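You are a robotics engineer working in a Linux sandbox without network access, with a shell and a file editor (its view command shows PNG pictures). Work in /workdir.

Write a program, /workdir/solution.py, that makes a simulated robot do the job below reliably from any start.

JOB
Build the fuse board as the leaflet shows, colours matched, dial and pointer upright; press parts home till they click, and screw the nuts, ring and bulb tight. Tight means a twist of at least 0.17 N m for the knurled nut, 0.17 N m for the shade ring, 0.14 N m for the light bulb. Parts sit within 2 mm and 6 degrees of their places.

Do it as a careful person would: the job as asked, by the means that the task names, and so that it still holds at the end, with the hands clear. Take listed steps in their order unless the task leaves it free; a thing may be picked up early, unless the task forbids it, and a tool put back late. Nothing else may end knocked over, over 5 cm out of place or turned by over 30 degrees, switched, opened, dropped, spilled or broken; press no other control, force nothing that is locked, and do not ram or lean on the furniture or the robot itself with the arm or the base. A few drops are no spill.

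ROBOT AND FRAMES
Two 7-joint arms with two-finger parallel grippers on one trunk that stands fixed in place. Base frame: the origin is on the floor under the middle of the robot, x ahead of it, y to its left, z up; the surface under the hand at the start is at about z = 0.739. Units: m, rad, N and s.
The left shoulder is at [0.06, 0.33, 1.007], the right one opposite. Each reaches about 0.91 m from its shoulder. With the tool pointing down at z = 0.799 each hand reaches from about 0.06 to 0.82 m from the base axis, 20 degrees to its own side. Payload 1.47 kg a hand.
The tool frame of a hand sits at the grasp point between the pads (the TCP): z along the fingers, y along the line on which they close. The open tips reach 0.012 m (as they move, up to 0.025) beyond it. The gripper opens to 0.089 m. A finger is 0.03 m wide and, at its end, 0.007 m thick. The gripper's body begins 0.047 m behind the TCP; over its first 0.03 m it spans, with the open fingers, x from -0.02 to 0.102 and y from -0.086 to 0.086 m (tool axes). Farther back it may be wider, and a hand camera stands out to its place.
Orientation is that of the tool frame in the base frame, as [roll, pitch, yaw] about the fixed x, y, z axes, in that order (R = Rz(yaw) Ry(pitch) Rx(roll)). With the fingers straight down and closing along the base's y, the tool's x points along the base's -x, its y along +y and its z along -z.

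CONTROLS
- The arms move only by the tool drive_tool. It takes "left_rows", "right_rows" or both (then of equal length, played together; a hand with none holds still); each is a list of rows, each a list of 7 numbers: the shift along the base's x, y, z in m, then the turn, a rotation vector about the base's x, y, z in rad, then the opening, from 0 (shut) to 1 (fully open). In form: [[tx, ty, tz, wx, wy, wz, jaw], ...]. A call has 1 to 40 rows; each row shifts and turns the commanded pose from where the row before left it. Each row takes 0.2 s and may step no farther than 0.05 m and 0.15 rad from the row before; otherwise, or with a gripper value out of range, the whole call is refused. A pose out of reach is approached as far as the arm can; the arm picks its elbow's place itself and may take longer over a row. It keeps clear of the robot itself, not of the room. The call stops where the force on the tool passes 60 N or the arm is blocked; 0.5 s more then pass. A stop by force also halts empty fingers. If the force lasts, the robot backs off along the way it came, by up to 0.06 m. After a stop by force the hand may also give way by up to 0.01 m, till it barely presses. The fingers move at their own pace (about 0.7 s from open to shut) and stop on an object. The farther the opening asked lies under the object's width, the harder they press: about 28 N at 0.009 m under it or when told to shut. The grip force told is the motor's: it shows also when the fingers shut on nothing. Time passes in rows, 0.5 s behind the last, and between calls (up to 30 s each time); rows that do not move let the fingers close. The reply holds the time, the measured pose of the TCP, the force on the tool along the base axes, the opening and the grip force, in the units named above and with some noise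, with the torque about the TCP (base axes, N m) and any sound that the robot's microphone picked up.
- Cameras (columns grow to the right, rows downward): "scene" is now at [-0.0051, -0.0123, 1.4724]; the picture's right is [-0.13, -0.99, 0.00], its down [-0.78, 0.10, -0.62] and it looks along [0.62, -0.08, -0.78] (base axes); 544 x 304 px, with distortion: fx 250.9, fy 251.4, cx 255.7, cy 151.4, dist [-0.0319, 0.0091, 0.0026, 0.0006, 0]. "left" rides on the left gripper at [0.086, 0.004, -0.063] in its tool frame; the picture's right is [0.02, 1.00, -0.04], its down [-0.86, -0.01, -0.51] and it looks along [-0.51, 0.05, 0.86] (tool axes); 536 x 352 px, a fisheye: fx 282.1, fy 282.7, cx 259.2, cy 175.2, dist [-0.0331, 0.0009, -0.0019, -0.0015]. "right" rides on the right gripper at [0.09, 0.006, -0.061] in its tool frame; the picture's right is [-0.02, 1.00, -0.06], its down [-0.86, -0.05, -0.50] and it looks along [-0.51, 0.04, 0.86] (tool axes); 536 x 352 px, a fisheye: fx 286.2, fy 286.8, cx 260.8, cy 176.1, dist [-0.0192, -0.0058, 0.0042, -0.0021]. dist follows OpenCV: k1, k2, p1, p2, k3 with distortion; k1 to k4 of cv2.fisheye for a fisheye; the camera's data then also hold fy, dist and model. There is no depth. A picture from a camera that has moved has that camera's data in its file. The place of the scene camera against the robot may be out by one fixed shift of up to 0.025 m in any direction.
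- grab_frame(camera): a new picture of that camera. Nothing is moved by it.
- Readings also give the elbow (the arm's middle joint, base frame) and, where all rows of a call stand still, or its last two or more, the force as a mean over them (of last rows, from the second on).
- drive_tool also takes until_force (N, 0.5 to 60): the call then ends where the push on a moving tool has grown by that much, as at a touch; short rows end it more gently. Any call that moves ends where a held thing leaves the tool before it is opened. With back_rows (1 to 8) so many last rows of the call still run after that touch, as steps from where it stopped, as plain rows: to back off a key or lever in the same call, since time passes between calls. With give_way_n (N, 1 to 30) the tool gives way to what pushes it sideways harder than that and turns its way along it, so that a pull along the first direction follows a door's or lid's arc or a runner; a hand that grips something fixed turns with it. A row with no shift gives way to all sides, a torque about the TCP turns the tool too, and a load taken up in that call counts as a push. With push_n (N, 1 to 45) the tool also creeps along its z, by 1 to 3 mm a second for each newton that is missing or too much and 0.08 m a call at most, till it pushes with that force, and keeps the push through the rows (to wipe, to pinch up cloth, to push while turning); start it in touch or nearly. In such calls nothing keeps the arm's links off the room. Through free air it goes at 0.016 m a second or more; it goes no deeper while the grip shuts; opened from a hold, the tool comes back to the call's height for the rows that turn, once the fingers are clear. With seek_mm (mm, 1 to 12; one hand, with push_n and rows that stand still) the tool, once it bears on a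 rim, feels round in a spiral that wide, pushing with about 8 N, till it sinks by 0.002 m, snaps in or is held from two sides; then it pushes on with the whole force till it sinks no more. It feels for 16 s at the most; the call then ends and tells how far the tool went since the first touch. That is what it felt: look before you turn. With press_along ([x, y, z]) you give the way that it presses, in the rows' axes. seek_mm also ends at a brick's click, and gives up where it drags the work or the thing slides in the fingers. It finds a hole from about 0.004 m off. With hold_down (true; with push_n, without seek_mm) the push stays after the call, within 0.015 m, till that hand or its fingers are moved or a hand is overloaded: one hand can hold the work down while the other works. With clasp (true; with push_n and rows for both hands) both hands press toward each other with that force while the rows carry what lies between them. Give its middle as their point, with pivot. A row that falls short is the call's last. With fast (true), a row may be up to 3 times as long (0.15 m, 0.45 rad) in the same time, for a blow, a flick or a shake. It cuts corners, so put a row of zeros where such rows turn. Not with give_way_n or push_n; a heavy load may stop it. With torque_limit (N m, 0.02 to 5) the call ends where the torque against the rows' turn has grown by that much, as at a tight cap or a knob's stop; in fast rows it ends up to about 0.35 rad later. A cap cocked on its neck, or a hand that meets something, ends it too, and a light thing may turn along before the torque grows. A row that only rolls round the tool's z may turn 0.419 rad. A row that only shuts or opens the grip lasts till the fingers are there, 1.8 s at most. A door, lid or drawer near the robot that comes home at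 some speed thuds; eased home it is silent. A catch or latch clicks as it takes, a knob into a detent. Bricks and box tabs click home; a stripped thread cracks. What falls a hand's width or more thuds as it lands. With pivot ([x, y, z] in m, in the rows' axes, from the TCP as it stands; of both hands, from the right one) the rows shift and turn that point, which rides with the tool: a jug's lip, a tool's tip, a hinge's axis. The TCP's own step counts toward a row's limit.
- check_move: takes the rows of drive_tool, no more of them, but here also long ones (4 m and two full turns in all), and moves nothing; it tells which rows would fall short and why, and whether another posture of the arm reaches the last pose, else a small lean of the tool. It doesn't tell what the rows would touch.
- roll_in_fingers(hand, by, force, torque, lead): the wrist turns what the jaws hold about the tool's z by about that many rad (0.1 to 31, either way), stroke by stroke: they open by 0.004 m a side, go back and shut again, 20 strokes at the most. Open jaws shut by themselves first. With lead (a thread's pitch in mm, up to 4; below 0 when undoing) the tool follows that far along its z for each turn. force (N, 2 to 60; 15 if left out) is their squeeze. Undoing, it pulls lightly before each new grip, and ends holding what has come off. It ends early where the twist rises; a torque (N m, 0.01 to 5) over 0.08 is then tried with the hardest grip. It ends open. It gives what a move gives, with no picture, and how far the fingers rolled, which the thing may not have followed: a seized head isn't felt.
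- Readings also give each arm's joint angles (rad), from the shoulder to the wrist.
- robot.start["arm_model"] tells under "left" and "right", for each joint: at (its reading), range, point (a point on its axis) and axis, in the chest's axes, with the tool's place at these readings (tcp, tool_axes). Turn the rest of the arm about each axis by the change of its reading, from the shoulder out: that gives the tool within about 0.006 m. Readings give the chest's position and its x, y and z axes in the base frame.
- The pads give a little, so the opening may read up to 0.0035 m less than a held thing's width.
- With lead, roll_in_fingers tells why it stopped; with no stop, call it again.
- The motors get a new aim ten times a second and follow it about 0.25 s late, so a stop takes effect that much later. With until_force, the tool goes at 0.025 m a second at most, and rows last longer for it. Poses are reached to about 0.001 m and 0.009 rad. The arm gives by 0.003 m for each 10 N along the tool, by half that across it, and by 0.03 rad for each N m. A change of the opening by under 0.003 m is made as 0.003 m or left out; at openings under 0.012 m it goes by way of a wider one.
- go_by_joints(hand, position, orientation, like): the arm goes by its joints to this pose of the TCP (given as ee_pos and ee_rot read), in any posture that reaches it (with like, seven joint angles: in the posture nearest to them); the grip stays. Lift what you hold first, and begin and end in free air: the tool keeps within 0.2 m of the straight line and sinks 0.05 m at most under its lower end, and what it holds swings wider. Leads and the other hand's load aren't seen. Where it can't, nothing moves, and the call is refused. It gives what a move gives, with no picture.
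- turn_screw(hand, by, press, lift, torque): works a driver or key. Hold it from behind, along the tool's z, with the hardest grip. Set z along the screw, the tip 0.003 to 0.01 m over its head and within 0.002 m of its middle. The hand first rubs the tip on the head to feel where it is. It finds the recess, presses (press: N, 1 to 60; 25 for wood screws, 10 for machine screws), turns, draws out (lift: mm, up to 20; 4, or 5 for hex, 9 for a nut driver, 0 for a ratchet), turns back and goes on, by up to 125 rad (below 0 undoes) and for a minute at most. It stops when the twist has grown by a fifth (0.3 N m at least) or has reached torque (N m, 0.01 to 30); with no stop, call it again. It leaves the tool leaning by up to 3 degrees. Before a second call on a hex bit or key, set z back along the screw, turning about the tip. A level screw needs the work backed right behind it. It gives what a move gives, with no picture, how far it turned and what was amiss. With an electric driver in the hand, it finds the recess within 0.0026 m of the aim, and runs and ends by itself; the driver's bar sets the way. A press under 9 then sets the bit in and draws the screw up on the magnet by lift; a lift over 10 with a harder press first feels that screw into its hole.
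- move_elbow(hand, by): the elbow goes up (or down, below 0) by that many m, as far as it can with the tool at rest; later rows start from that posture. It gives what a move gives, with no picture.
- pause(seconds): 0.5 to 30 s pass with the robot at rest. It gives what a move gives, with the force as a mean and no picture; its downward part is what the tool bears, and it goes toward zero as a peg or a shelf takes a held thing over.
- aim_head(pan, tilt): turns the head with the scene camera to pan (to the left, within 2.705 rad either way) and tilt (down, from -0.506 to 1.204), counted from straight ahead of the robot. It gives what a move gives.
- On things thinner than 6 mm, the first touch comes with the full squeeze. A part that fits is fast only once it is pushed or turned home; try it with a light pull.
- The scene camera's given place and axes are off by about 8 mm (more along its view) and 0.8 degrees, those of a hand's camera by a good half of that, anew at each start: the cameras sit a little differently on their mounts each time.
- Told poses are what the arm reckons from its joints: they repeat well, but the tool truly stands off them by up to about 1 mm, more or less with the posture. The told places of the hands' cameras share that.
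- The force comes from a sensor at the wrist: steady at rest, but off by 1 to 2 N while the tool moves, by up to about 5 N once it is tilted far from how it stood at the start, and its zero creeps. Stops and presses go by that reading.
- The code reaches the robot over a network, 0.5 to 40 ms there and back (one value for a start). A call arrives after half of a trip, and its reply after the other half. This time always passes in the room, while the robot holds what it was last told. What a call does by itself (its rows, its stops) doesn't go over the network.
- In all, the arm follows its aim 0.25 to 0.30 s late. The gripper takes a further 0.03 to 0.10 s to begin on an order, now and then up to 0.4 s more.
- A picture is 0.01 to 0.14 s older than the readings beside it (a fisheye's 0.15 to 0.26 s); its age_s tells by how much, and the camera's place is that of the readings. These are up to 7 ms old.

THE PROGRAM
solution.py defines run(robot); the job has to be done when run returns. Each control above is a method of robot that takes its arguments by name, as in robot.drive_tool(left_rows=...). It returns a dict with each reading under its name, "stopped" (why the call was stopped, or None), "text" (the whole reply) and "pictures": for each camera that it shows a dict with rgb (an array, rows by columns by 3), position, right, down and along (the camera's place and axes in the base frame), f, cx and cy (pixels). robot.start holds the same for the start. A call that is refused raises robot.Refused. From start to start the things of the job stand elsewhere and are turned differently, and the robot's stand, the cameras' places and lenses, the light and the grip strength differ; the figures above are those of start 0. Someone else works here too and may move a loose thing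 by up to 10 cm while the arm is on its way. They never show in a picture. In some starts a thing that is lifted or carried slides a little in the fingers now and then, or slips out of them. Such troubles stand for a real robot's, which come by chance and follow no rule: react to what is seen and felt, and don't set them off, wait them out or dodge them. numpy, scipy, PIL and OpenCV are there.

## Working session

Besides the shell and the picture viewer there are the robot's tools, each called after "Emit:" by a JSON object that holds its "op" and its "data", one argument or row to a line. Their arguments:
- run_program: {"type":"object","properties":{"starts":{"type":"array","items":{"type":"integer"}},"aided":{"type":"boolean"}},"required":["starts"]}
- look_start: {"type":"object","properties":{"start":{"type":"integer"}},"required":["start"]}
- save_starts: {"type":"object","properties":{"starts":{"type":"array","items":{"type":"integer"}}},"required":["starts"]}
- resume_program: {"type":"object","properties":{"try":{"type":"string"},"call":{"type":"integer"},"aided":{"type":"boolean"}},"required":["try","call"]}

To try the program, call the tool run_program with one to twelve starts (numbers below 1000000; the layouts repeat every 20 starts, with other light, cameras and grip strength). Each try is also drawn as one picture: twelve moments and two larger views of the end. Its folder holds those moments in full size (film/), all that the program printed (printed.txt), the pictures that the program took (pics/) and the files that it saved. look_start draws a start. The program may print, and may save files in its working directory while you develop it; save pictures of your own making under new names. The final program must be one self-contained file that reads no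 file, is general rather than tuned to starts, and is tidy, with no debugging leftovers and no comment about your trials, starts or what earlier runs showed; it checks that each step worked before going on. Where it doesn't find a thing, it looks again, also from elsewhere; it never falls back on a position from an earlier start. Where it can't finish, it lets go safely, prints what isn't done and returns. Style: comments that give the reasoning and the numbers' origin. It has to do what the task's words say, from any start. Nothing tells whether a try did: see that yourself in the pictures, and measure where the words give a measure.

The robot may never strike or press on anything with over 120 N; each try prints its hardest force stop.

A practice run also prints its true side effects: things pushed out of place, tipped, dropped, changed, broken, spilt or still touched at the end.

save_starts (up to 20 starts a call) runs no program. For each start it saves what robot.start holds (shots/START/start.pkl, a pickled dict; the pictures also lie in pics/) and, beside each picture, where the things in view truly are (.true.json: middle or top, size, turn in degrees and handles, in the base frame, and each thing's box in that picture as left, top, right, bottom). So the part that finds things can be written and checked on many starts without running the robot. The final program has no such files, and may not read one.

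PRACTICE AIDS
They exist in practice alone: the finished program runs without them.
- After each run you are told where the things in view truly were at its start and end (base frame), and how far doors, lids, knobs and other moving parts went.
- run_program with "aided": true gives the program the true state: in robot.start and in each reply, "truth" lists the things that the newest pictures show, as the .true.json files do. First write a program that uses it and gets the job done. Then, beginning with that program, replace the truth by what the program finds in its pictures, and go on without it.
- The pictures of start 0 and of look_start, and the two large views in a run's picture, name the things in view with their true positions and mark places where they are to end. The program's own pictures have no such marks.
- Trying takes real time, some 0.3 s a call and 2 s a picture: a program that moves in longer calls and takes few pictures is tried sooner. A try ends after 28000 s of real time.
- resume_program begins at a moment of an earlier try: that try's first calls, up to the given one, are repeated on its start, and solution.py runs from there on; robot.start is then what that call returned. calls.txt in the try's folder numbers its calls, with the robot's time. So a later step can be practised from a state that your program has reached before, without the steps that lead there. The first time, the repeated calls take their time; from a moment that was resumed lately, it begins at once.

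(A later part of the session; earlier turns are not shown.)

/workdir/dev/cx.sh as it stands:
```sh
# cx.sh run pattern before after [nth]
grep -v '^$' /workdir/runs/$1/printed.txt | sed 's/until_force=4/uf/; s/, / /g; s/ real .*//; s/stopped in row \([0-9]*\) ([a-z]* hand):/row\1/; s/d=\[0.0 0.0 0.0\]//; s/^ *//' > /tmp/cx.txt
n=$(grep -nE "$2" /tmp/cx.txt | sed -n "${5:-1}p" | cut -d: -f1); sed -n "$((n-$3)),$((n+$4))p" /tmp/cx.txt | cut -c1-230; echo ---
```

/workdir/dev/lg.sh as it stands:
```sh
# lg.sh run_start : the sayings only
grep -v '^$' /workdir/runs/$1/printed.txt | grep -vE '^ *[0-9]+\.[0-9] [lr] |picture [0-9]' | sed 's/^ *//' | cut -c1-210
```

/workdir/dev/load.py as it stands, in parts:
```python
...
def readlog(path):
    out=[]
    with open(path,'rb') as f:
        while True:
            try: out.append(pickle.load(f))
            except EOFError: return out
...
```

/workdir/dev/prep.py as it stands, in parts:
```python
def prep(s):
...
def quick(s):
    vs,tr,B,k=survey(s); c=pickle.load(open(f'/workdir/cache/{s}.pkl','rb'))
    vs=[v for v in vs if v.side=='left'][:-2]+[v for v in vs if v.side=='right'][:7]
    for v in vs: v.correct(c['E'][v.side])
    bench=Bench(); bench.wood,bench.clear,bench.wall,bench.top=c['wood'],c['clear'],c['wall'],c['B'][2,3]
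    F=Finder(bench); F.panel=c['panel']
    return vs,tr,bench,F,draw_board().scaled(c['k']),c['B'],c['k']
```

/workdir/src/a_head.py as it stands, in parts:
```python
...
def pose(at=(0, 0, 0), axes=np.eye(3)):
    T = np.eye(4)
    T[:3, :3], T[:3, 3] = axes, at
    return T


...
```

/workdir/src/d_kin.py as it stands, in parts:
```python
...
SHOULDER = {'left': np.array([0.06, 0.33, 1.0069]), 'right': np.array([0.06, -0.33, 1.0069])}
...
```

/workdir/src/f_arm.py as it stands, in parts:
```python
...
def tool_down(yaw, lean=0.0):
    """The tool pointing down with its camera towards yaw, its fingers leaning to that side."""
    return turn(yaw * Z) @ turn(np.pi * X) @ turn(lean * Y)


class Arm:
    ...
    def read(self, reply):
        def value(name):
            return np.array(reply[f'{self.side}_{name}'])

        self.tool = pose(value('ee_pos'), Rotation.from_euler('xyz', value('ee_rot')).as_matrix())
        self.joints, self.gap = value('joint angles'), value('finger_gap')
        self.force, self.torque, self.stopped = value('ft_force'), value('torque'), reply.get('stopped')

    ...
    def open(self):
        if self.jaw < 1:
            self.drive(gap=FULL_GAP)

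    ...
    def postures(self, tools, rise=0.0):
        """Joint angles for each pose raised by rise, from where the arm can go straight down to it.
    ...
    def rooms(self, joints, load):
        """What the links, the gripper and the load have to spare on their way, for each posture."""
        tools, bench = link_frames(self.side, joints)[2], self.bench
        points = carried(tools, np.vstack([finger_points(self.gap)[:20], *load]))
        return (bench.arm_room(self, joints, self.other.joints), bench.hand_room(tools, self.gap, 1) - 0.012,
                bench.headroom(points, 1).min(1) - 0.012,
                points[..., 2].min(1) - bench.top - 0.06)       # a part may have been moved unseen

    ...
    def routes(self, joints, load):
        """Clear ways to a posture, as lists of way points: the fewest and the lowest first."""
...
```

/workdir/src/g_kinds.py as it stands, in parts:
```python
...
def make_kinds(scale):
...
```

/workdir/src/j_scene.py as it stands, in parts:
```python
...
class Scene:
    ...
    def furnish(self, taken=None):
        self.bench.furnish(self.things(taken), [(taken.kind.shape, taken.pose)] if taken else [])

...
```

```bash
cd /workdir && bash dev/cx.sh 017_start2 'no clear way' 14 8; cat src/e_bench.py src/d_kin.py
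```

```text
164.2 r drive d=[0.2 -0.3 -0.3] [555.9 2.2 863.4] F [0.0 0.0 -0.3] g0.0 
165.0 r drive d=[0.1 -0.1 1.0] [556.8 2.2 865.5] F [-0.1 0.2 -0.2] g0.0 
167.6 r drive uf d=[-0.8 -0.1 -48.3] [555.3 1.5 816.6] F [0.0 0.0 0.1] g0.0 
169.0 r drive uf d=[0.7 0.6 -7.8] [556.3 2.1 813.8] F [-0.2 0.2 0.4] g0.0 row4 FORCE
170.2 r drive d=[-2.2 -1.5 -6.0] [555.9 1.8 812.4] F [0.1 -0.1 6.9] g0.0  heard: snap
170.9 r drive d=[1.5 0.8 3.6] [555.8 1.6 812.4] F [0.3 0.9 2.9] g0.0 
171.8 r drive d=[0.7 0.6 1.4] [555.8 1.5 812.5] F [0.0 0.6 0.7] g0.0 
172.8 r drive uf d=[0.2 0.6 -3.7] [555.8 1.6 812.5] F [-0.1 0.4 0.3] g0.0 row2 FORCE
PRESS cable bush lean 0 touch 1.0 end -0.3 0
174.0 r drive d=[0.0 0.0 51.9] [555.9 1.3 864.0] F [0.0 0.2 -0.4] g0.0 
fastened cable bush None
===== pilot lamp
plan 4.23 left lean -4>-4 w29.1 o41.1 False [0.3451 0.0055 0.7689] ('yellow' array([ 0.3  1.  -1. ]))
176.7 r go_by [299.5 -479.7 1079.8] F [-0.3 0.3 -0.3] g0.0 
pilot lamp: there is no clear way; trying again
178.1 r drive  [299.5 -479.9 1079.8] F [-0.2 0.3 -0.5] g88.9 
===== pilot lamp
plan 4.24 left lean -4>-4 w29.1 o41.1 False [0.3451 0.0055 0.7689] ('yellow' array([ 0.3  1.  -1. ]))
pilot lamp: there is no clear way; trying again
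===== pilot lamp
plan 4.42 left lean -4>-4 w29.1 o41.1 False [0.347  0.0074 0.7689] ('yellow' array([ 0.3  1.  -1. ]))
pilot lamp: there is no clear way; trying again
===== pilot lamp
---


# ---------------------------------------------------------------------------------------------
# The room that the arms have: a height map of the bench, the wall on its left, the other arm.

CELL = 2.5 * MM
MAP_CORNER, MAP_SIZE = np.array([0.1, -0.85]), (420, 680)
TALLEST = 0.30      # the leaflet

# Balls that hold the left arm's links, as (x, y, z, radius) in the frames of the elbow, the wrist
# and the tool; measured in the head's pictures. The right arm is their mirror image.
ELBOW_BALLS = np.array([(0, 0, 0, 0.065), (0, 0.08, 0, 0.065), (-0.07, 0.08, 0.02, 0.07),
                        (-0.078, 0.03, 0.11, 0.06), (-0.078, 0, 0.2, 0.05), (-0.078, -0.02, 0.28, 0.06)])
WRIST_BALLS = np.array([(0, -0.02, 0, 0.06), (0, 0.05, -0.03, 0.06), (-0.06, 0.035, -0.03, 0.06),
                        (-0.076, 0, 0.02, 0.05), (-0.076, 0, 0.07, 0.045)])
HAND_BALLS = np.array([(0, 0, -0.1, 0.075), (0.075, 0, -0.07, 0.045), (0, 0, -0.02, 0.06)])
# In the base frame: the arms' feet, the beam that bears them, and the head's post.
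TRUNK_BALLS = np.array([(0.06, y, z, 0.085) for y in (-0.33, 0.33) for z in (0.8, 0.9, 1.0)]
                       + [(0.02, y, 0.68, 0.14) for y in (-0.2, -0.1, 0, 0.1, 0.2)]
                       + [(-0.03, 0, z, 0.12) for z in (0.8, 0.9, 1.0, 1.1, 1.2, 1.3, 1.45)])


def disc(radius):
    return cv2.getStructuringElement(cv2.MORPH_ELLIPSE, (2 * radius + 1, 2 * radius + 1))


def carried(frames, points):
    """The points as each of a stack of frames carries them."""
    return points @ frames[:, :3, :3].transpose(0, 2, 1) + frames[:, None, :3, 3]


def finger_points(gap):
    # Sections of a finger: distance from its tip, thickness, half width (mm).
    sections = ((0, 7, 15), (8, 9, 15), (16, 11, 15), (27, 14, 15), (42, 22, 16), (58, 33, 18), (75, 42, 20))
    return np.array([(x * half * MM, side * (gap / 2 + y * MM), fingertip(gap) - back * MM)
                     for back, thickness, half in sections for y in (0, thickness)
                     for x in (-1, -0.5, 0, 0.5, 1) for side in (-1, 1)])


# Points 8 mm inside the gripper's body and its camera.
BODY_POINTS = np.vstack([0.051 * circle(16) + z * Z for z in (-0.085, -0.11, -0.135, -0.16)]
                        + list(itertools.product((0.055, 0.075, 0.096), (-0.015, 0.015), (-0.055, -0.1))))


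def arm_balls(side, joints):
    """Centres (for each posture) and radii of the arm's balls; the hand's three come last."""
    frames, mirror = link_frames(side, joints), (1, 1 if side == 'left' else -1, 1)
    balls = (ELBOW_BALLS, WRIST_BALLS, HAND_BALLS)
    return (np.concatenate([carried(T, b[:, :3] * mirror) for T, b in zip(frames, balls)], 1),
            np.vstack(balls)[:, 3])


class Bench:
    def __init__(self):
        self.top = 0.739        # as the task tells it, till it is measured
        self.wall = None        # normal and offset
        self.wood = {}          # the wood's tones in each camera
        self.clear = np.full(MAP_SIZE, TALLEST, 'f4')       # the least height seen through
        self.maps = None

    def places(self, cells, height=0.0):
        return np.insert(MAP_CORNER + cells * CELL, 2, self.top + height, axis=-1)

    def cells(self, points):
        return ((points[..., :2] - MAP_CORNER) / CELL).round().astype('i4').clip(0, np.subtract(MAP_SIZE, 1))

    def grid(self, stride, height=0.0):
        return self.places(np.moveaxis(np.indices(MAP_SIZE)[:, ::stride, ::stride], 0, -1), height)

    def learn_wood(self, views):
        """Most of the bench before the robot is bare, and wood is warmer than what lies on it."""
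        near = self.grid(3)
        near = near[(np.abs(near[..., :2] - (0.45, -0.05)) < (0.12, 0.4)).all(2)]
        for side in {view.side for view in views}:
            tones = np.vstack([sample(v.tones, v.project(near))[v.shows(v.project(near))]
                               for v in views if v.side == side])
            warmth = tones[:, 0] + tones[:, 1]
            wood = np.median(tones[warmth > np.median(warmth)], 0)
            for _ in range(3):
                wood = np.median(tones[np.linalg.norm((tones - wood)[:, :2], axis=1) < 0.12], 0)
            self.wood[side] = wood

    def bare(self, view):
        """The pixels that show bare wood: its hue, no edge, and part of a large patch."""
        hue = np.linalg.norm((view.tones - self.wood[view.side])[..., :2], axis=2)
        slope = np.sqrt(sum(cv2.Sobel(view.tones, -1, i, 1 - i) ** 2 for i in (0, 1)).sum(2)) / 8
        mask = ((cv2.blur(hue, (3, 3)) < 0.11) & (slope < 0.055) & (view.valid > 0)).astype('u1')
        _, labels, stats, _ = cv2.connectedComponentsWithStats(cv2.morphologyEx(mask, cv2.MORPH_OPEN, disc(2)))
        return ((labels > 0) & (stats[labels, cv2.CC_STAT_AREA] > 400)).astype('u1')

    def carve(self, view):
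        """Where bare wood shows through a place, nothing stands that high."""
        bare = self.bare(view)
        for height in (0, 0.015, 0.03, 0.045, 0.06, 0.08):
            cells = np.argwhere(self.clear > height + MM)
            cells = cells[np.abs(cells - self.cells(view.eye)).max(1) < 0.6 / CELL]
            seen = sample(bare, view.project(self.places(cells, height))) > 0
            self.clear[tuple(cells[seen].T)] = height

    def find_wall(self):
        """The wall runs along the wood's left edge, some 2 cm beyond it."""
        wood = cv2.morphologyEx((self.clear == 0).astype('u1'), cv2.MORPH_OPEN, disc(4))
        rows = np.flatnonzero(wood.any(1))[::2]
        edge = self.places(np.c_[rows, MAP_SIZE[1] - 1 - wood[rows, ::-1].argmax(1)])
        normals = circle(720)[130:231]
        offsets = normals @ edge.T
        beyond = offsets[:, None, :] - offsets[:, :, None]
        support = (np.exp(-(beyond / (5 * MM)) ** 2) - 2 * (beyond > 12 * MM)).sum(2)
        i, j = np.unravel_index(support.argmax(), support.shape)
        self.wall = normals[i], max(offsets[i, j], normals[i] @ SHOULDER['left'] + 0.1) + 0.015

    def stamp(self, things):
        heights = np.zeros(MAP_SIZE, 'f4')
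        pieces = [apply(T, corners) for shape, T in things for corners in shape.corners]
        for points in sorted(pieces, key=lambda p: p[:, 2].max()):
            outline = cv2.convexHull(self.cells(points)[:, ::-1].astype('i4'))
            cv2.fillConvexPoly(heights, outline, points[:, 2].max() - self.top)
        return heights

    def vacate(self, things):
        self.clear[cv2.dilate(self.stamp(things), disc(5)) > 0] = 0

    def furnish(self, things, taken=()):
        """Makes the height maps, widened for fingers, gripper and arm, with these (shape, pose).

        taken: things that are about to be picked up, and so are in nobody's way.
        """
        known = self.stamp(things)
        unknown = np.where(cv2.dilate(known + self.stamp(taken), disc(5)) > 0, 0, self.clear)
        # What was never seen through is taken to rise like the leaflet: by 3 in 2 from its front
        # edge, and steeply from its sides.
        seen, rows = unknown == 0, np.arange(MAP_SIZE[0], dtype='f4')[:, None]
        behind = (rows - np.maximum(np.maximum.accumulate(rows * seen), seen.argmax(0))).clip(0)
        inside = cv2.distanceTransform((~seen).astype('u1'), cv2.DIST_L2, 3)
        ramp = (0.012 + np.minimum(1.5 * behind, 4 * inside) * CELL).astype('f4')
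        fine = np.maximum(cv2.dilate(known, disc(1)), np.minimum(unknown, ramp))
        self.maps = fine, cv2.dilate(fine, disc(4)), cv2.dilate(fine, disc(4), iterations=5)

    def free_spots(self, radius):
        """Roomy places to set a part down: handy for the left arm, for the right, and for both."""
        grid = self.grid(1)
        room = cv2.distanceTransform((self.maps[0] == 0).astype('u1'), cv2.DIST_L2, 5) * CELL - radius
        awkward = [np.abs(np.linalg.norm((grid - at)[..., :2], axis=2) - 0.42) for at in SHOULDER.values()]
        walled = (grid @ self.wall[0] - self.wall[1] + 0.25).clip(0)
        worth = room.clip(None, 0.07) - (room < 0.02) - 0.2 * walled - 0.03 * np.abs(grid[..., 1])
        best = {(worth - 0.8 * a ** 2).argmax() for a in (*awkward, np.maximum(*awkward))}
        return grid.reshape(-1, 3)[sorted(best)]

    def headroom(self, points, level):
        cells = self.cells(points)
        over = points[..., 2] - self.top - self.maps[level][cells[..., 0], cells[..., 1]]
        return np.minimum(over, self.wall[1] - points @ self.wall[0])

    def hand_room(self, tools, gap, level=0):
        """The least clearance of the gripper at each of these poses."""
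        return np.minimum(self.headroom(carried(tools, finger_points(gap)), level).min(1),
                          self.headroom(carried(tools, BODY_POINTS), 1).min(1) - 11 * MM)

    def arm_room(self, arm, joints, other_joints):
        """The least clearance of the links, for each posture, to the room and the rest of the robot."""
        centres, radii = arm_balls(arm.side, joints)
        room = (self.headroom(centres[:, :-3], 2) - radii[:-3]).min(1)
        others, sizes = arm_balls(arm.other.side, other_joints)
        others, sizes = np.vstack([others[0], TRUNK_BALLS[:, :3]]), np.r_[sizes + 0.02, TRUNK_BALLS[:, 3]]
        apart = np.linalg.norm(centres[:, :, None] - others, axis=3) - radii[:, None] - sizes
        return np.minimum(room, apart.min((1, 2)))


# ---------------------------------------------------------------------------------------------
# The arms' geometry. The link lengths are those of robot.start["arm_model"] with all joints at
# zero; the left arm counts every other joint the opposite way.

SHOULDER = {'left': np.array([0.06, 0.33, 1.0069]), 'right': np.array([0.06, -0.33, 1.0069])}
JOINT_SIGN = {'left': np.array([-1, 1, -1, 1, -1, 1, -1]), 'right': np.ones(7)}
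JOINT_LOW = np.array([-3.054, -2.024, -3.054, -0.052, -3.054, -1.658, -3.054])
JOINT_HIGH = np.array([3.054, 2.059, 3.054, 3.159, 3.054, 3.106, 3.054])
UPPER_ARM, FOREARM = np.array([0.0525, 0, 0.293]), np.array([-0.0775, 0, 0.3425])
WRIST_TO_TCP = np.array([-0.076, 0, 0.2469])
LONGEST_STRETCH = 0.646     # shoulder to wrist; 0.649 is dead straight


def hinge(axis, angles):
    """A stack of turns about y (axis 1) or z (axis 2)."""
    i, j = (axis + 1) % 3, (axis + 2) % 3
    T = np.tile(np.eye(4), (len(angles), 1, 1))
    T[:, i, i] = T[:, j, j] = np.cos(angles)
    T[:, j, i], T[:, i, j] = np.sin(angles), -np.sin(angles)
    return T


def link_frames(side, joints):
    """Frames of the elbow, the wrist and the tool for each row of joint angles."""
    q = (np.atleast_2d(joints) * JOINT_SIGN[side]).T
    elbow = (pose(SHOULDER[side]) @ hinge(2, q[0]) @ hinge(1, q[1]) @ hinge(2, q[2])
             @ pose(UPPER_ARM) @ hinge(1, q[3]))
    wrist = elbow @ pose(FOREARM) @ hinge(2, q[4]) @ hinge(1, q[5])
    return elbow, wrist, wrist @ pose(WRIST_TO_TCP) @ hinge(2, q[6] + np.pi)


def joint_angles(side, tools, swivel=0.0, bend=1):
    """Joint angles (NaN if there are none) for a stack of tool poses.

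    swivel leans the elbow out of the upright plane, towards the right; bend is the sign of the
    sixth joint. The wrist sits beside the tool's axis, in one plane with it and the forearm, so
    its place is found by a few rounds of substitution.
    """
    a, b = np.linalg.norm(UPPER_ARM), np.linalg.norm(FOREARM)
    kink_a, kink_b = np.arcsin(UPPER_ARM[0] / a), np.arcsin(-FOREARM[0] / b)
    along = tools[:, :3, 2]
    flange = tools[:, :3, 3] - WRIST_TO_TCP[2] * along - SHOULDER[side]
    wrist = flange
    for _ in range(8):
        span, line, before = np.linalg.norm(wrist, axis=1, keepdims=True), unit(wrist), wrist
        left = unit(cross(Z, line))
        up = cross(line, left) * np.cos(swivel) - left * np.sin(swivel)
        at_wrist = np.arccos(np.clip((b * b + span ** 2 - a * a) / (2 * b * span), -1, 1))
        fore = line * np.cos(at_wrist + kink_b) - up * np.sin(at_wrist + kink_b)
        inward = -bend * unit(fore - along * dot(fore, along)[:, None])
        wrist = flange - WRIST_TO_TCP[0] * inward
    at_shoulder = np.arccos(np.clip((a * a + span ** 2 - b * b) / (2 * a * span), -1, 1))
    upper = line * np.cos(at_shoulder + kink_a) + up * np.sin(at_shoulder + kink_a)
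    elbow_axis, wrist_axis = cross(up, line), cross(along, inward)
    shoulder_axis = unit(cross(Z, upper))
    shoulder_axis *= np.where(dot(shoulder_axis, elbow_axis) < 0, -1, 1)[:, None]

    def about(axis, u, v):
        return np.arctan2(dot(cross(u, v), axis), dot(u, v))

    q = np.stack([about(Z, Y, shoulder_axis), about(shoulder_axis, Z, upper),
                  about(upper, shoulder_axis, elbow_axis),
                  (at_wrist + at_shoulder)[:, 0] + kink_a + kink_b,
                  about(fore, elbow_axis, wrist_axis), about(wrist_axis, fore, along),
                  about(along, inward, -tools[:, :3, 0])], 1)
    good = ((span[:, 0] < LONGEST_STRETCH) & (np.linalg.norm(wrist - before, axis=1) < MM)
            & (q > JOINT_LOW + 0.1).all(1) & (q < JOINT_HIGH - 0.1).all(1))
    return np.where(good[:, None], q * JOINT_SIGN[side], np.nan)
```

```bash
cd /workdir && cat dev/load.py dev/prep.py dev/plan_all.py dev/fake.py dev/ed.py; ls cache | head -50; ls runs/017_start2
```

```text
import os
os.environ['OPENBLAS_NUM_THREADS']='1'
import glob,pickle,sys,time,json
for _f in sorted(glob.glob('/workdir/src/[a-y]_*.py')): exec(compile(open(_f).read(),_f,'exec'))
np.set_printoptions(precision=4,suppress=True,linewidth=160)
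def overlay(view,items,k=3,crop=None,size=None,mask=False):
    im=view.rgb[...,::-1].copy(); im=(255*(im/255)**.75).astype('u1')
    if mask: im[view.valid==0,2]=120
    x0=y0=0
    if crop is not None:
        c=view.project(crop[0]); h=int(crop[1]*view.focal[0]/np.linalg.norm(crop[0]-view.eye))+2
        x0,y0=int(c[0])-h,int(c[1])-h; k=size/(2*h)
        im=cv2.warpAffine(im,np.array([[1,0,-x0],[0,1,-y0]],float),(2*h,2*h)); im=cv2.resize(im,(size,size),interpolation=cv2.INTER_CUBIC)
    else: im=cv2.resize(im,None,fx=k,fy=k,interpolation=cv2.INTER_CUBIC)
    for sh,T in items:
        for p in view.project(view.outline(sh,T)[0]):
            x,y=((p-(x0,y0)+.5)*k-.5).round().astype(int); cv2.circle(im,(int(x),int(y)),1 if k>2.5 else 0,(0,255,0),-1)
    return im[::-1,::-1].copy()
def sheet(ims,cols,out='/workdir/v/a.png'):
    h=max(i.shape[0] for i in ims); w=max(i.shape[1] for i in ims)
    M=np.zeros((-(-len(ims)//cols)*h,cols*w,3),np.uint8)
    for k,i in enumerate(ims): M[k//cols*h:k//cols*h+i.shape[0],k%cols*w:k%cols*w+i.shape[1]]=i if i.ndim==3 else i[...,None]
    cv2.imwrite(out,M)
def toolpose(rep,n): return pose(rep[n+'_ee_pos'],Rotation.from_euler('xyz',rep[n+'_ee_rot']).as_matrix())
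def readlog(path):
    out=[]
    with open(path,'rb') as f:
        while True:
            try: out.append(pickle.load(f))
            except EOFError: return out
def mkview(item):
    side,g,r,err=item; v=View(g['pictures'][side],side,toolpose(r,side),r[side+'_finger_gap'],err); v.truth=g.get('truth',[]); return v
def survey(s):
    L=readlog(glob.glob(f'/workdir/runs/00[89]_start{s}/log.pkl')[0]); vs=[mkview(i) for i in L]; tr={}
    for v in vs:
        for t in v.truth: tr[t['name'],tuple(np.round(t['centre'],2))]=t
    b=[t for t in tr.values() if t['name']=='fuse board'][0]
    return vs,list(tr.values()),pose((*b['centre'][:2],b['foot_top_z'][0]))@turn(b['yaw']*DEG*Z),(b['size'][0]+b['size'][1])/.55
def prep(s):
    vs,tr,B,k=survey(s)
    L=[v for v in vs if v.side=='left'][:-2]; R=[v for v in vs if v.side=='right']; R=R[:7]; vs=L+R
    bench=Bench(); bench.learn_wood(vs)
    for v in vs: bench.carve(v)
    bench.find_wall()
    E={'left':rough_camera_error(L),'right':rough_camera_error(R)}; E0=dict(E)
    for v in vs: v.correct(E[v.side])
    F=Finder(bench); B1,k1=F.find_board(vs); B2,k2=calibrate(B1,k1,vs,E)
    info=(((B1-B)[:2,3]/MM).round(),(turn_of(B1@inverse(B))[2]/DEG).round(1),round(k1/k,3),((B2-B)[:3,3]/MM).round(1),round(k2/k,4),*[((E[n]-E0[n])[:3,3]/MM).round() for n in E])
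    bench.top=B2[2,3]; bench.clear[:]=TALLEST
    for v in vs: bench.carve(v)
    bench.find_wall(); board=draw_board().scaled(k2); F.learn_panel(board,B2,vs)
    return vs,tr,bench,F,board,B2,k2,info
def quick(s):
    vs,tr,B,k=survey(s); c=pickle.load(open(f'/workdir/cache/{s}.pkl','rb'))
    vs=[v for v in vs if v.side=='left'][:-2]+[v for v in vs if v.side=='right'][:7]
    for v in vs: v.correct(c['E'][v.side])
    bench=Bench(); bench.wood,bench.clear,bench.wall,bench.top=c['wood'],c['clear'],c['wall'],c['B'][2,3]
    F=Finder(bench); F.panel=c['panel']
    return vs,tr,bench,F,draw_board().scaled(c['k']),c['B'],c['k']
exec(open('/workdir/dev/load.py').read()); exec(open('/workdir/dev/prep.py').read())
class FR:
    def __init__(s,n): s.start=pickle.load(open(f'/workdir/shots/{n}/start.pkl','rb'))
s=int(sys.argv[1]); rng=np.random.default_rng(s)
vs,tr,bench,F,board,B,k=quick(s); kinds=make_kinds(k)
parts=[Part(kinds[n],c,T) for m,n,c,T in pickle.load(open(f'/workdir/cache/inv{s}.pkl','rb'))[1]]
L,R=arms=[Arm(FR(s),sd,bench) for sd in ('left','right')]; L.other,R.other=R,L
bench.furnish([(board,B)])
for a in (R,L):
    q=a.postures(np.array([pose((.3,np.sign(SHOULDER[a.side][1])*y,1.08))@tool_down(0) for y in (.48,.42,.36,.3,.24)])); a.joints=a.parked=q[~np.isnan(q[:,0])][0]
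for st in STEPS:
    for n,(at,p) in enumerate(zip(st.places,[p for p in parts if p.kind.name==st.name])):
        loc=pose(np.array([*at,PANEL_TOP+st.home])*k*MM); parts.remove(p); spot=p.spot; bench.vacate([(p.kind.shape,p.pose)]); out=[]
        for r,rest in enumerate(p.kind.rests if n==0 else []):
            p.rest_at(pose(spot)@turn(rng.uniform(0,6.28)*Z)@rest); txt='%d:'%r
            for i in range(6):
                bench.furnish([(board,B)]+[(q.kind.shape,q.pose) for q in parts],[(p.kind.shape,p.pose)])
                m=Planner(arms,bench,p.kind).next_move(p,st,B@loc,(B@loc)[2,3]+st.floor*k*MM,B[:3,3])
                if not m.arm: txt+=' FAIL'; break
                lean=lambda T:np.arccos(min(1,-T[2,2]))/DEG*np.sign(T[2,0]+1e-6)
                txt+=' %s%.0f>%.0f'%(m.arm.side[0],lean(m.pick),lean(m.drop))+('*' if m.opening>m.width+.02 else '*t' if m.opening<m.width+.007 else '')
                if m.final: break
                p.rest_at(m.drop@m.held); f=p.ground-bench.top; txt+='f%.0f'%(f/MM) if f>.5*MM else ''; p.rest_at(raised(p.pose,-f))
                if all(p.pose[2,:3]@r[2,:3]<.999 for r in p.kind.rests): txt+=' TOPPLE'; break
            out.append(txt)
        if out: print(st.name,spot[:2].round(2),' | '.join(out),flush=True)
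        board.join(p.kind.shape,loc)
# kinematic stand-in for the robot: checks planning only
exec(open('/workdir/solution.py').read())
class Fake:
    class Refused(Exception): pass
    def __init__(s,n):
        s.start=pickle.load(open(f'/workdir/shots/{n}/start.pkl','rb')); s.start['truth']=json.load(open(f'/workdir/shots/{n}/pics/000_scene.true.json'))['things']; s.rep=dict(s.start,stopped=None,text=''); s.n=0
    def go_by_joints(s,hand,position,orientation,like):
        s.n+=1; s.rep=dict(s.rep); s.rep.update({hand+'_ee_pos':position,hand+'_ee_rot':orientation,hand+'_joint angles':like}); return s.rep
    def drive_tool(s,**k): return s.rep
    def grab_frame(s,camera): return s.start
def sub(f,*pairs):
    f='/workdir/'+f; s=open(f).read()
    for a,b in zip(pairs[::2],pairs[1::2]):
        assert s.count(a)==1,(s.count(a),a)
        s=s.replace(a,b)
    open(f,'w').write(s)
def between(f,a,b,new):
    f='/workdir/'+f; s=open(f).read(); assert s.count(a)==1,(s.count(a),a); i=s.index(a); j=s.index(b,i+1) if b else len(s)
    open(f,'w').write(s[:i]+new+s[j:])
0.pkl
1.pkl
10.pkl
11.pkl
12.pkl
13.pkl
14.pkl
15.pkl
16.pkl
17.pkl
18.pkl
19.pkl
2.pkl
3.pkl
4.pkl
5.pkl
6.pkl
7.pkl
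8.pkl
9.pkl
inv0.pkl
inv1.pkl
inv10.pkl
inv11.pkl
inv12.pkl
inv13.pkl
inv14.pkl
inv15.pkl
inv16.pkl
inv17.pkl
inv18.pkl
inv19.pkl
inv2.pkl
inv3.pkl
inv4.pkl
inv5.pkl
inv6.pkl
inv7.pkl
inv8.pkl
inv9.pkl
calls.txt
film
film.png
log.pkl
pics
printed.txt
solution.py
```

View /workdir/runs/017_start2/film.png

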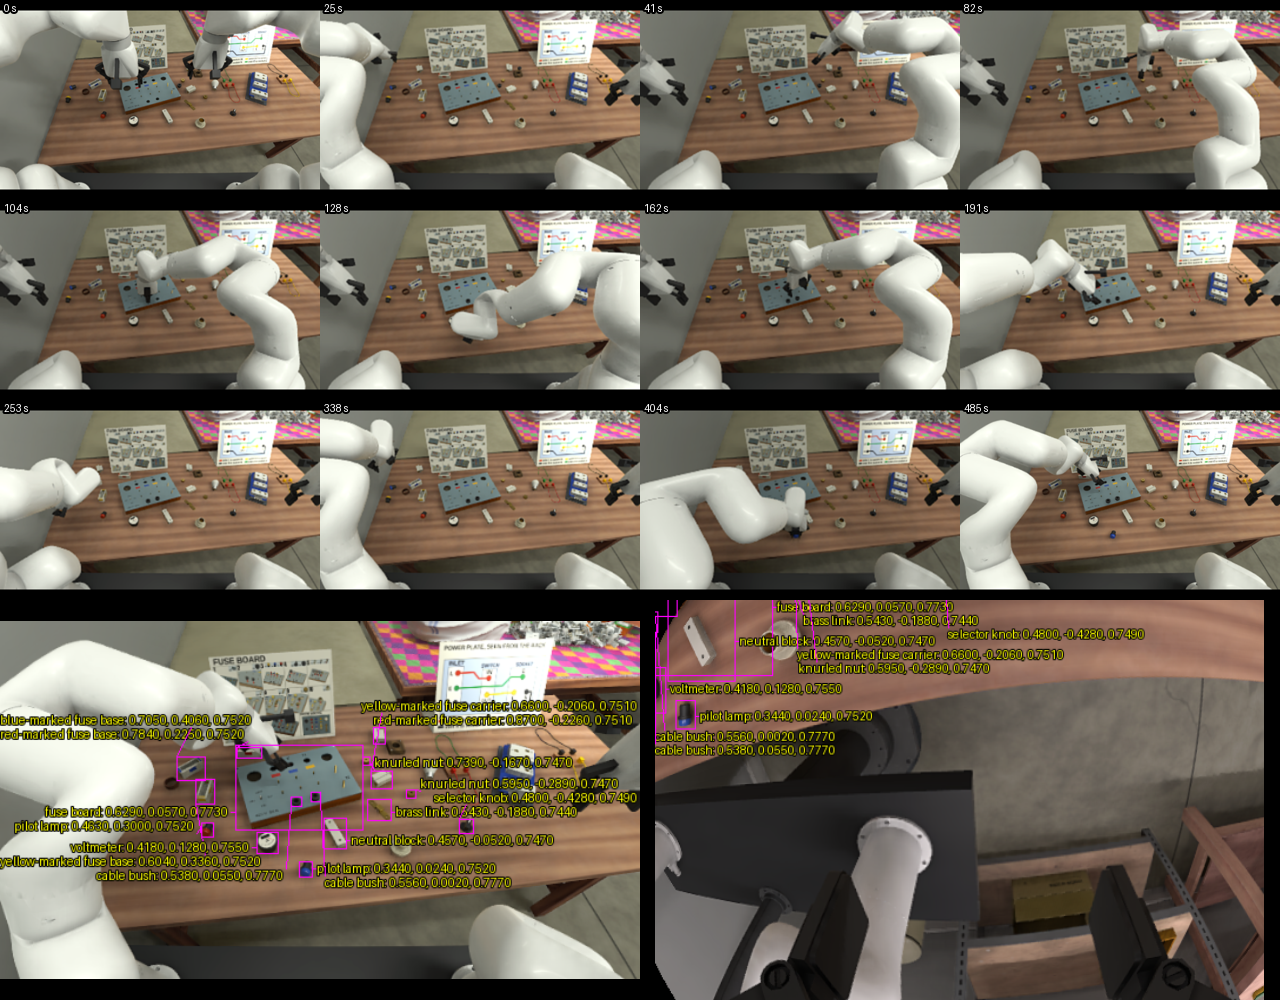

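```bash
cd /workdir && bash dev/lg.sh 017_start2 | sed -n '/board found again/,$p' | grep -E 'plan|trying' | cut -c1-90 | head -40 | tail -22; tail -n 2520 runs/017_start2/printed.txt | head -22 | cut -c1-200
cat > t.py <<'EOF'
exec(open('/workdir/dev/load.py').read()); exec(open('/workdir/dev/prep.py').read())
class FR:
    def __init__(s,n): s.start=pickle.load(open(f'/workdir/shots/{n}/start.pkl','rb'))
vs,tr,bench,F,board,B,k=quick(2); kinds=make_kinds(k)
L,R=arms=[Arm(FR(2),sd,bench) for sd in ('left','right')]; L.other,R.other=R,L
bench.furnish([(board,B)])
print(bench.wall)
for a in (R,L):
    q=a.postures(np.array([pose((.3,np.sign(SHOULDER[a.side][1])*y,1.08))@tool_down(0) for y in (.48,.42,.36,.3,.24)])); print(q); a.joints=a.parked=q[~np.isnan(q[:,0])][0]
print(L.rooms(L.joints,()))
Lg=readlog('runs/017_start2/log.pkl'); L.read(Lg[-1][2]); print(L.joints, L.tool[:3,3])
print(len(list(L.routes(L.parked,()))))
EOF
python3 t.py
```

```text
plan 4.14 left lean -19>60 w29.1 o41.1 False [ 0.3493 -0.0018  0.7694] ('yellow', array([ 
pilot lamp: there is no clear way; trying again
plan 6.02 left lean -19>60 w29.1 o41.1 False [0.3561 0.01   0.7694] ('yellow', array([ 0.3
pilot lamp: there is no clear way; trying again
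plan 7.01 left lean -19>60 w29.1 o41.1 False [0.3561 0.01   0.7694] ('yellow', array([ 0.3
pilot lamp: there is no clear way; trying again
plan 9.67 left lean -19>60 w29.1 o41.1 False [0.3561 0.01   0.7694] ('yellow', array([ 0.3
pilot lamp: there is no clear way; trying again
plan 5.49 left lean -19>60 w29.1 o41.1 False [ 0.3493 -0.0018  0.7694] ('yellow', array([ 
pilot lamp: there is no clear way; trying again
plan 4.16 left lean -19>60 w29.1 o41.1 False [0.3561 0.01   0.7694] ('yellow', array([ 0.3
pilot lamp: there is no clear way; trying again
plan 7.25 left lean -19>60 w29.1 o41.1 False [0.3425 0.0236 0.7694] ('yellow', array([ 0.3
pilot lamp: there is no clear way; trying again
plan 4.63 left lean -19>60 w29.1 o41.1 False [0.3561 0.01   0.7694] ('yellow', array([ 0.3
pilot lamp: there is no clear way; trying again
plan 11.65 left lean -4>-4 w29.1 o41.1 False [0.3393 0.01   0.7679] ('blue', array([-0.4, 
plan 11.52 left lean -4>-4 w29.1 o41.1 False [0.3393 0.01   0.7679] ('blue', array([-0.5, 
plan 7.75 right lean 57>-23 w29.1 o41.1 False [ 0.346  -0.0725  0.7751] ('red', array([ 1.
pilot lamp: there is no clear way; trying again
plan 4.24 right lean 57>-23 w29.1 o41.1 False [ 0.346  -0.0725  0.7751] ('red', array([ 1.
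pilot lamp: there is no clear way; trying again
 484.9 l drive d=[0.0, 0.0, 0.0] [621.8, 99.9, 887.3] F [-0.2, 0.3, 0.4] g88.9 
    picture 70 real 492 cpu 109
    FINAL picture 70
    END fuse board [ 0.   0.  34.9] yaw 0.0 tilt 0
    END neutral block [  46.9 -197.4    9. ] yaw -175.0 tilt 0
    END brass link [ 202.9 -160.5    6. ] yaw -165.0 tilt 0
    END red-marked fuse base [-108.   200.5   13.9] yaw 71.0 tilt 0
    END red-marked fuse carrier [344.8 135.2  13. ] yaw -22.0 tilt 90
    END pilot lamp [-282.8  -77.6   13.9] yaw 64.0 tilt 79
    END blue-marked fuse base [-304.1  184.8   13.9] yaw -65.0 tilt 0
    END blue-marked fuse carrier [-262.   331.5   13. ] yaw 2.0 tilt 90
    END pilot lamp [ -61.4 -279.2   13.9] yaw 144.0 tilt 79
    END yellow-marked fuse base [-270.9   66.9   13.9] yaw 160.0 tilt 0
    END yellow-marked fuse carrier [257.8 -56.1  13. ] yaw 103.0 tilt 90
    END pilot lamp [-471.3  103.3   13.9] yaw -105.0 tilt 79
    END voltmeter [-135.3 -175.7   16.9] yaw -172.0 tilt 0
    END selector knob [ 408.5 -297.7   11. ] yaw -48.0 tilt 0
    END cable bush [ 28.1 -86.6  38.9] yaw -38.0 tilt 0
    END cable bush [-27.6 -86.4  38.9] yaw -69.0 tilt 0



(array([-0.1045,  0.9945,  0.    ]), np.float64(0.5468086130382597))
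[[-0.5586 -0.665   0.      2.2952 -0.      1.5114 -0.5586]
 [-0.3588 -0.7589  0.      2.3478 -0.      1.5527 -0.3588]
 [-0.1244 -0.8102  0.      2.3737 -0.      1.5781 -0.1244]
 [ 0.1244 -0.8102 -0.      2.3737 -0.      1.5781  0.1244]
 [ 0.3588 -0.7589 -0.      2.3478 -0.      1.5527  0.3588]]
[[-0.9404 -0.6952  0.255   2.2912  0.1624  1.53   -0.7496]
 [-0.6933 -0.7827  0.2088  2.3444  0.1467  1.569  -0.5444]
 [-0.4361 -0.8309  0.1868  2.3705  0.1376  1.593  -0.3063]
 [-0.1874 -0.8309  0.1868  2.3705  0.1376  1.593  -0.0576]
 [ 0.0243 -0.7827  0.2088  2.3444  0.1467  1.569   0.1731]]
(array([0.0206]), array([0.0007]), array([0.0361]), array([0.2694]))
[ 0.803  0.457 -0.614  1.864  1.035  0.862 -1.731] [0.6218 0.0999 0.8873]
168
```

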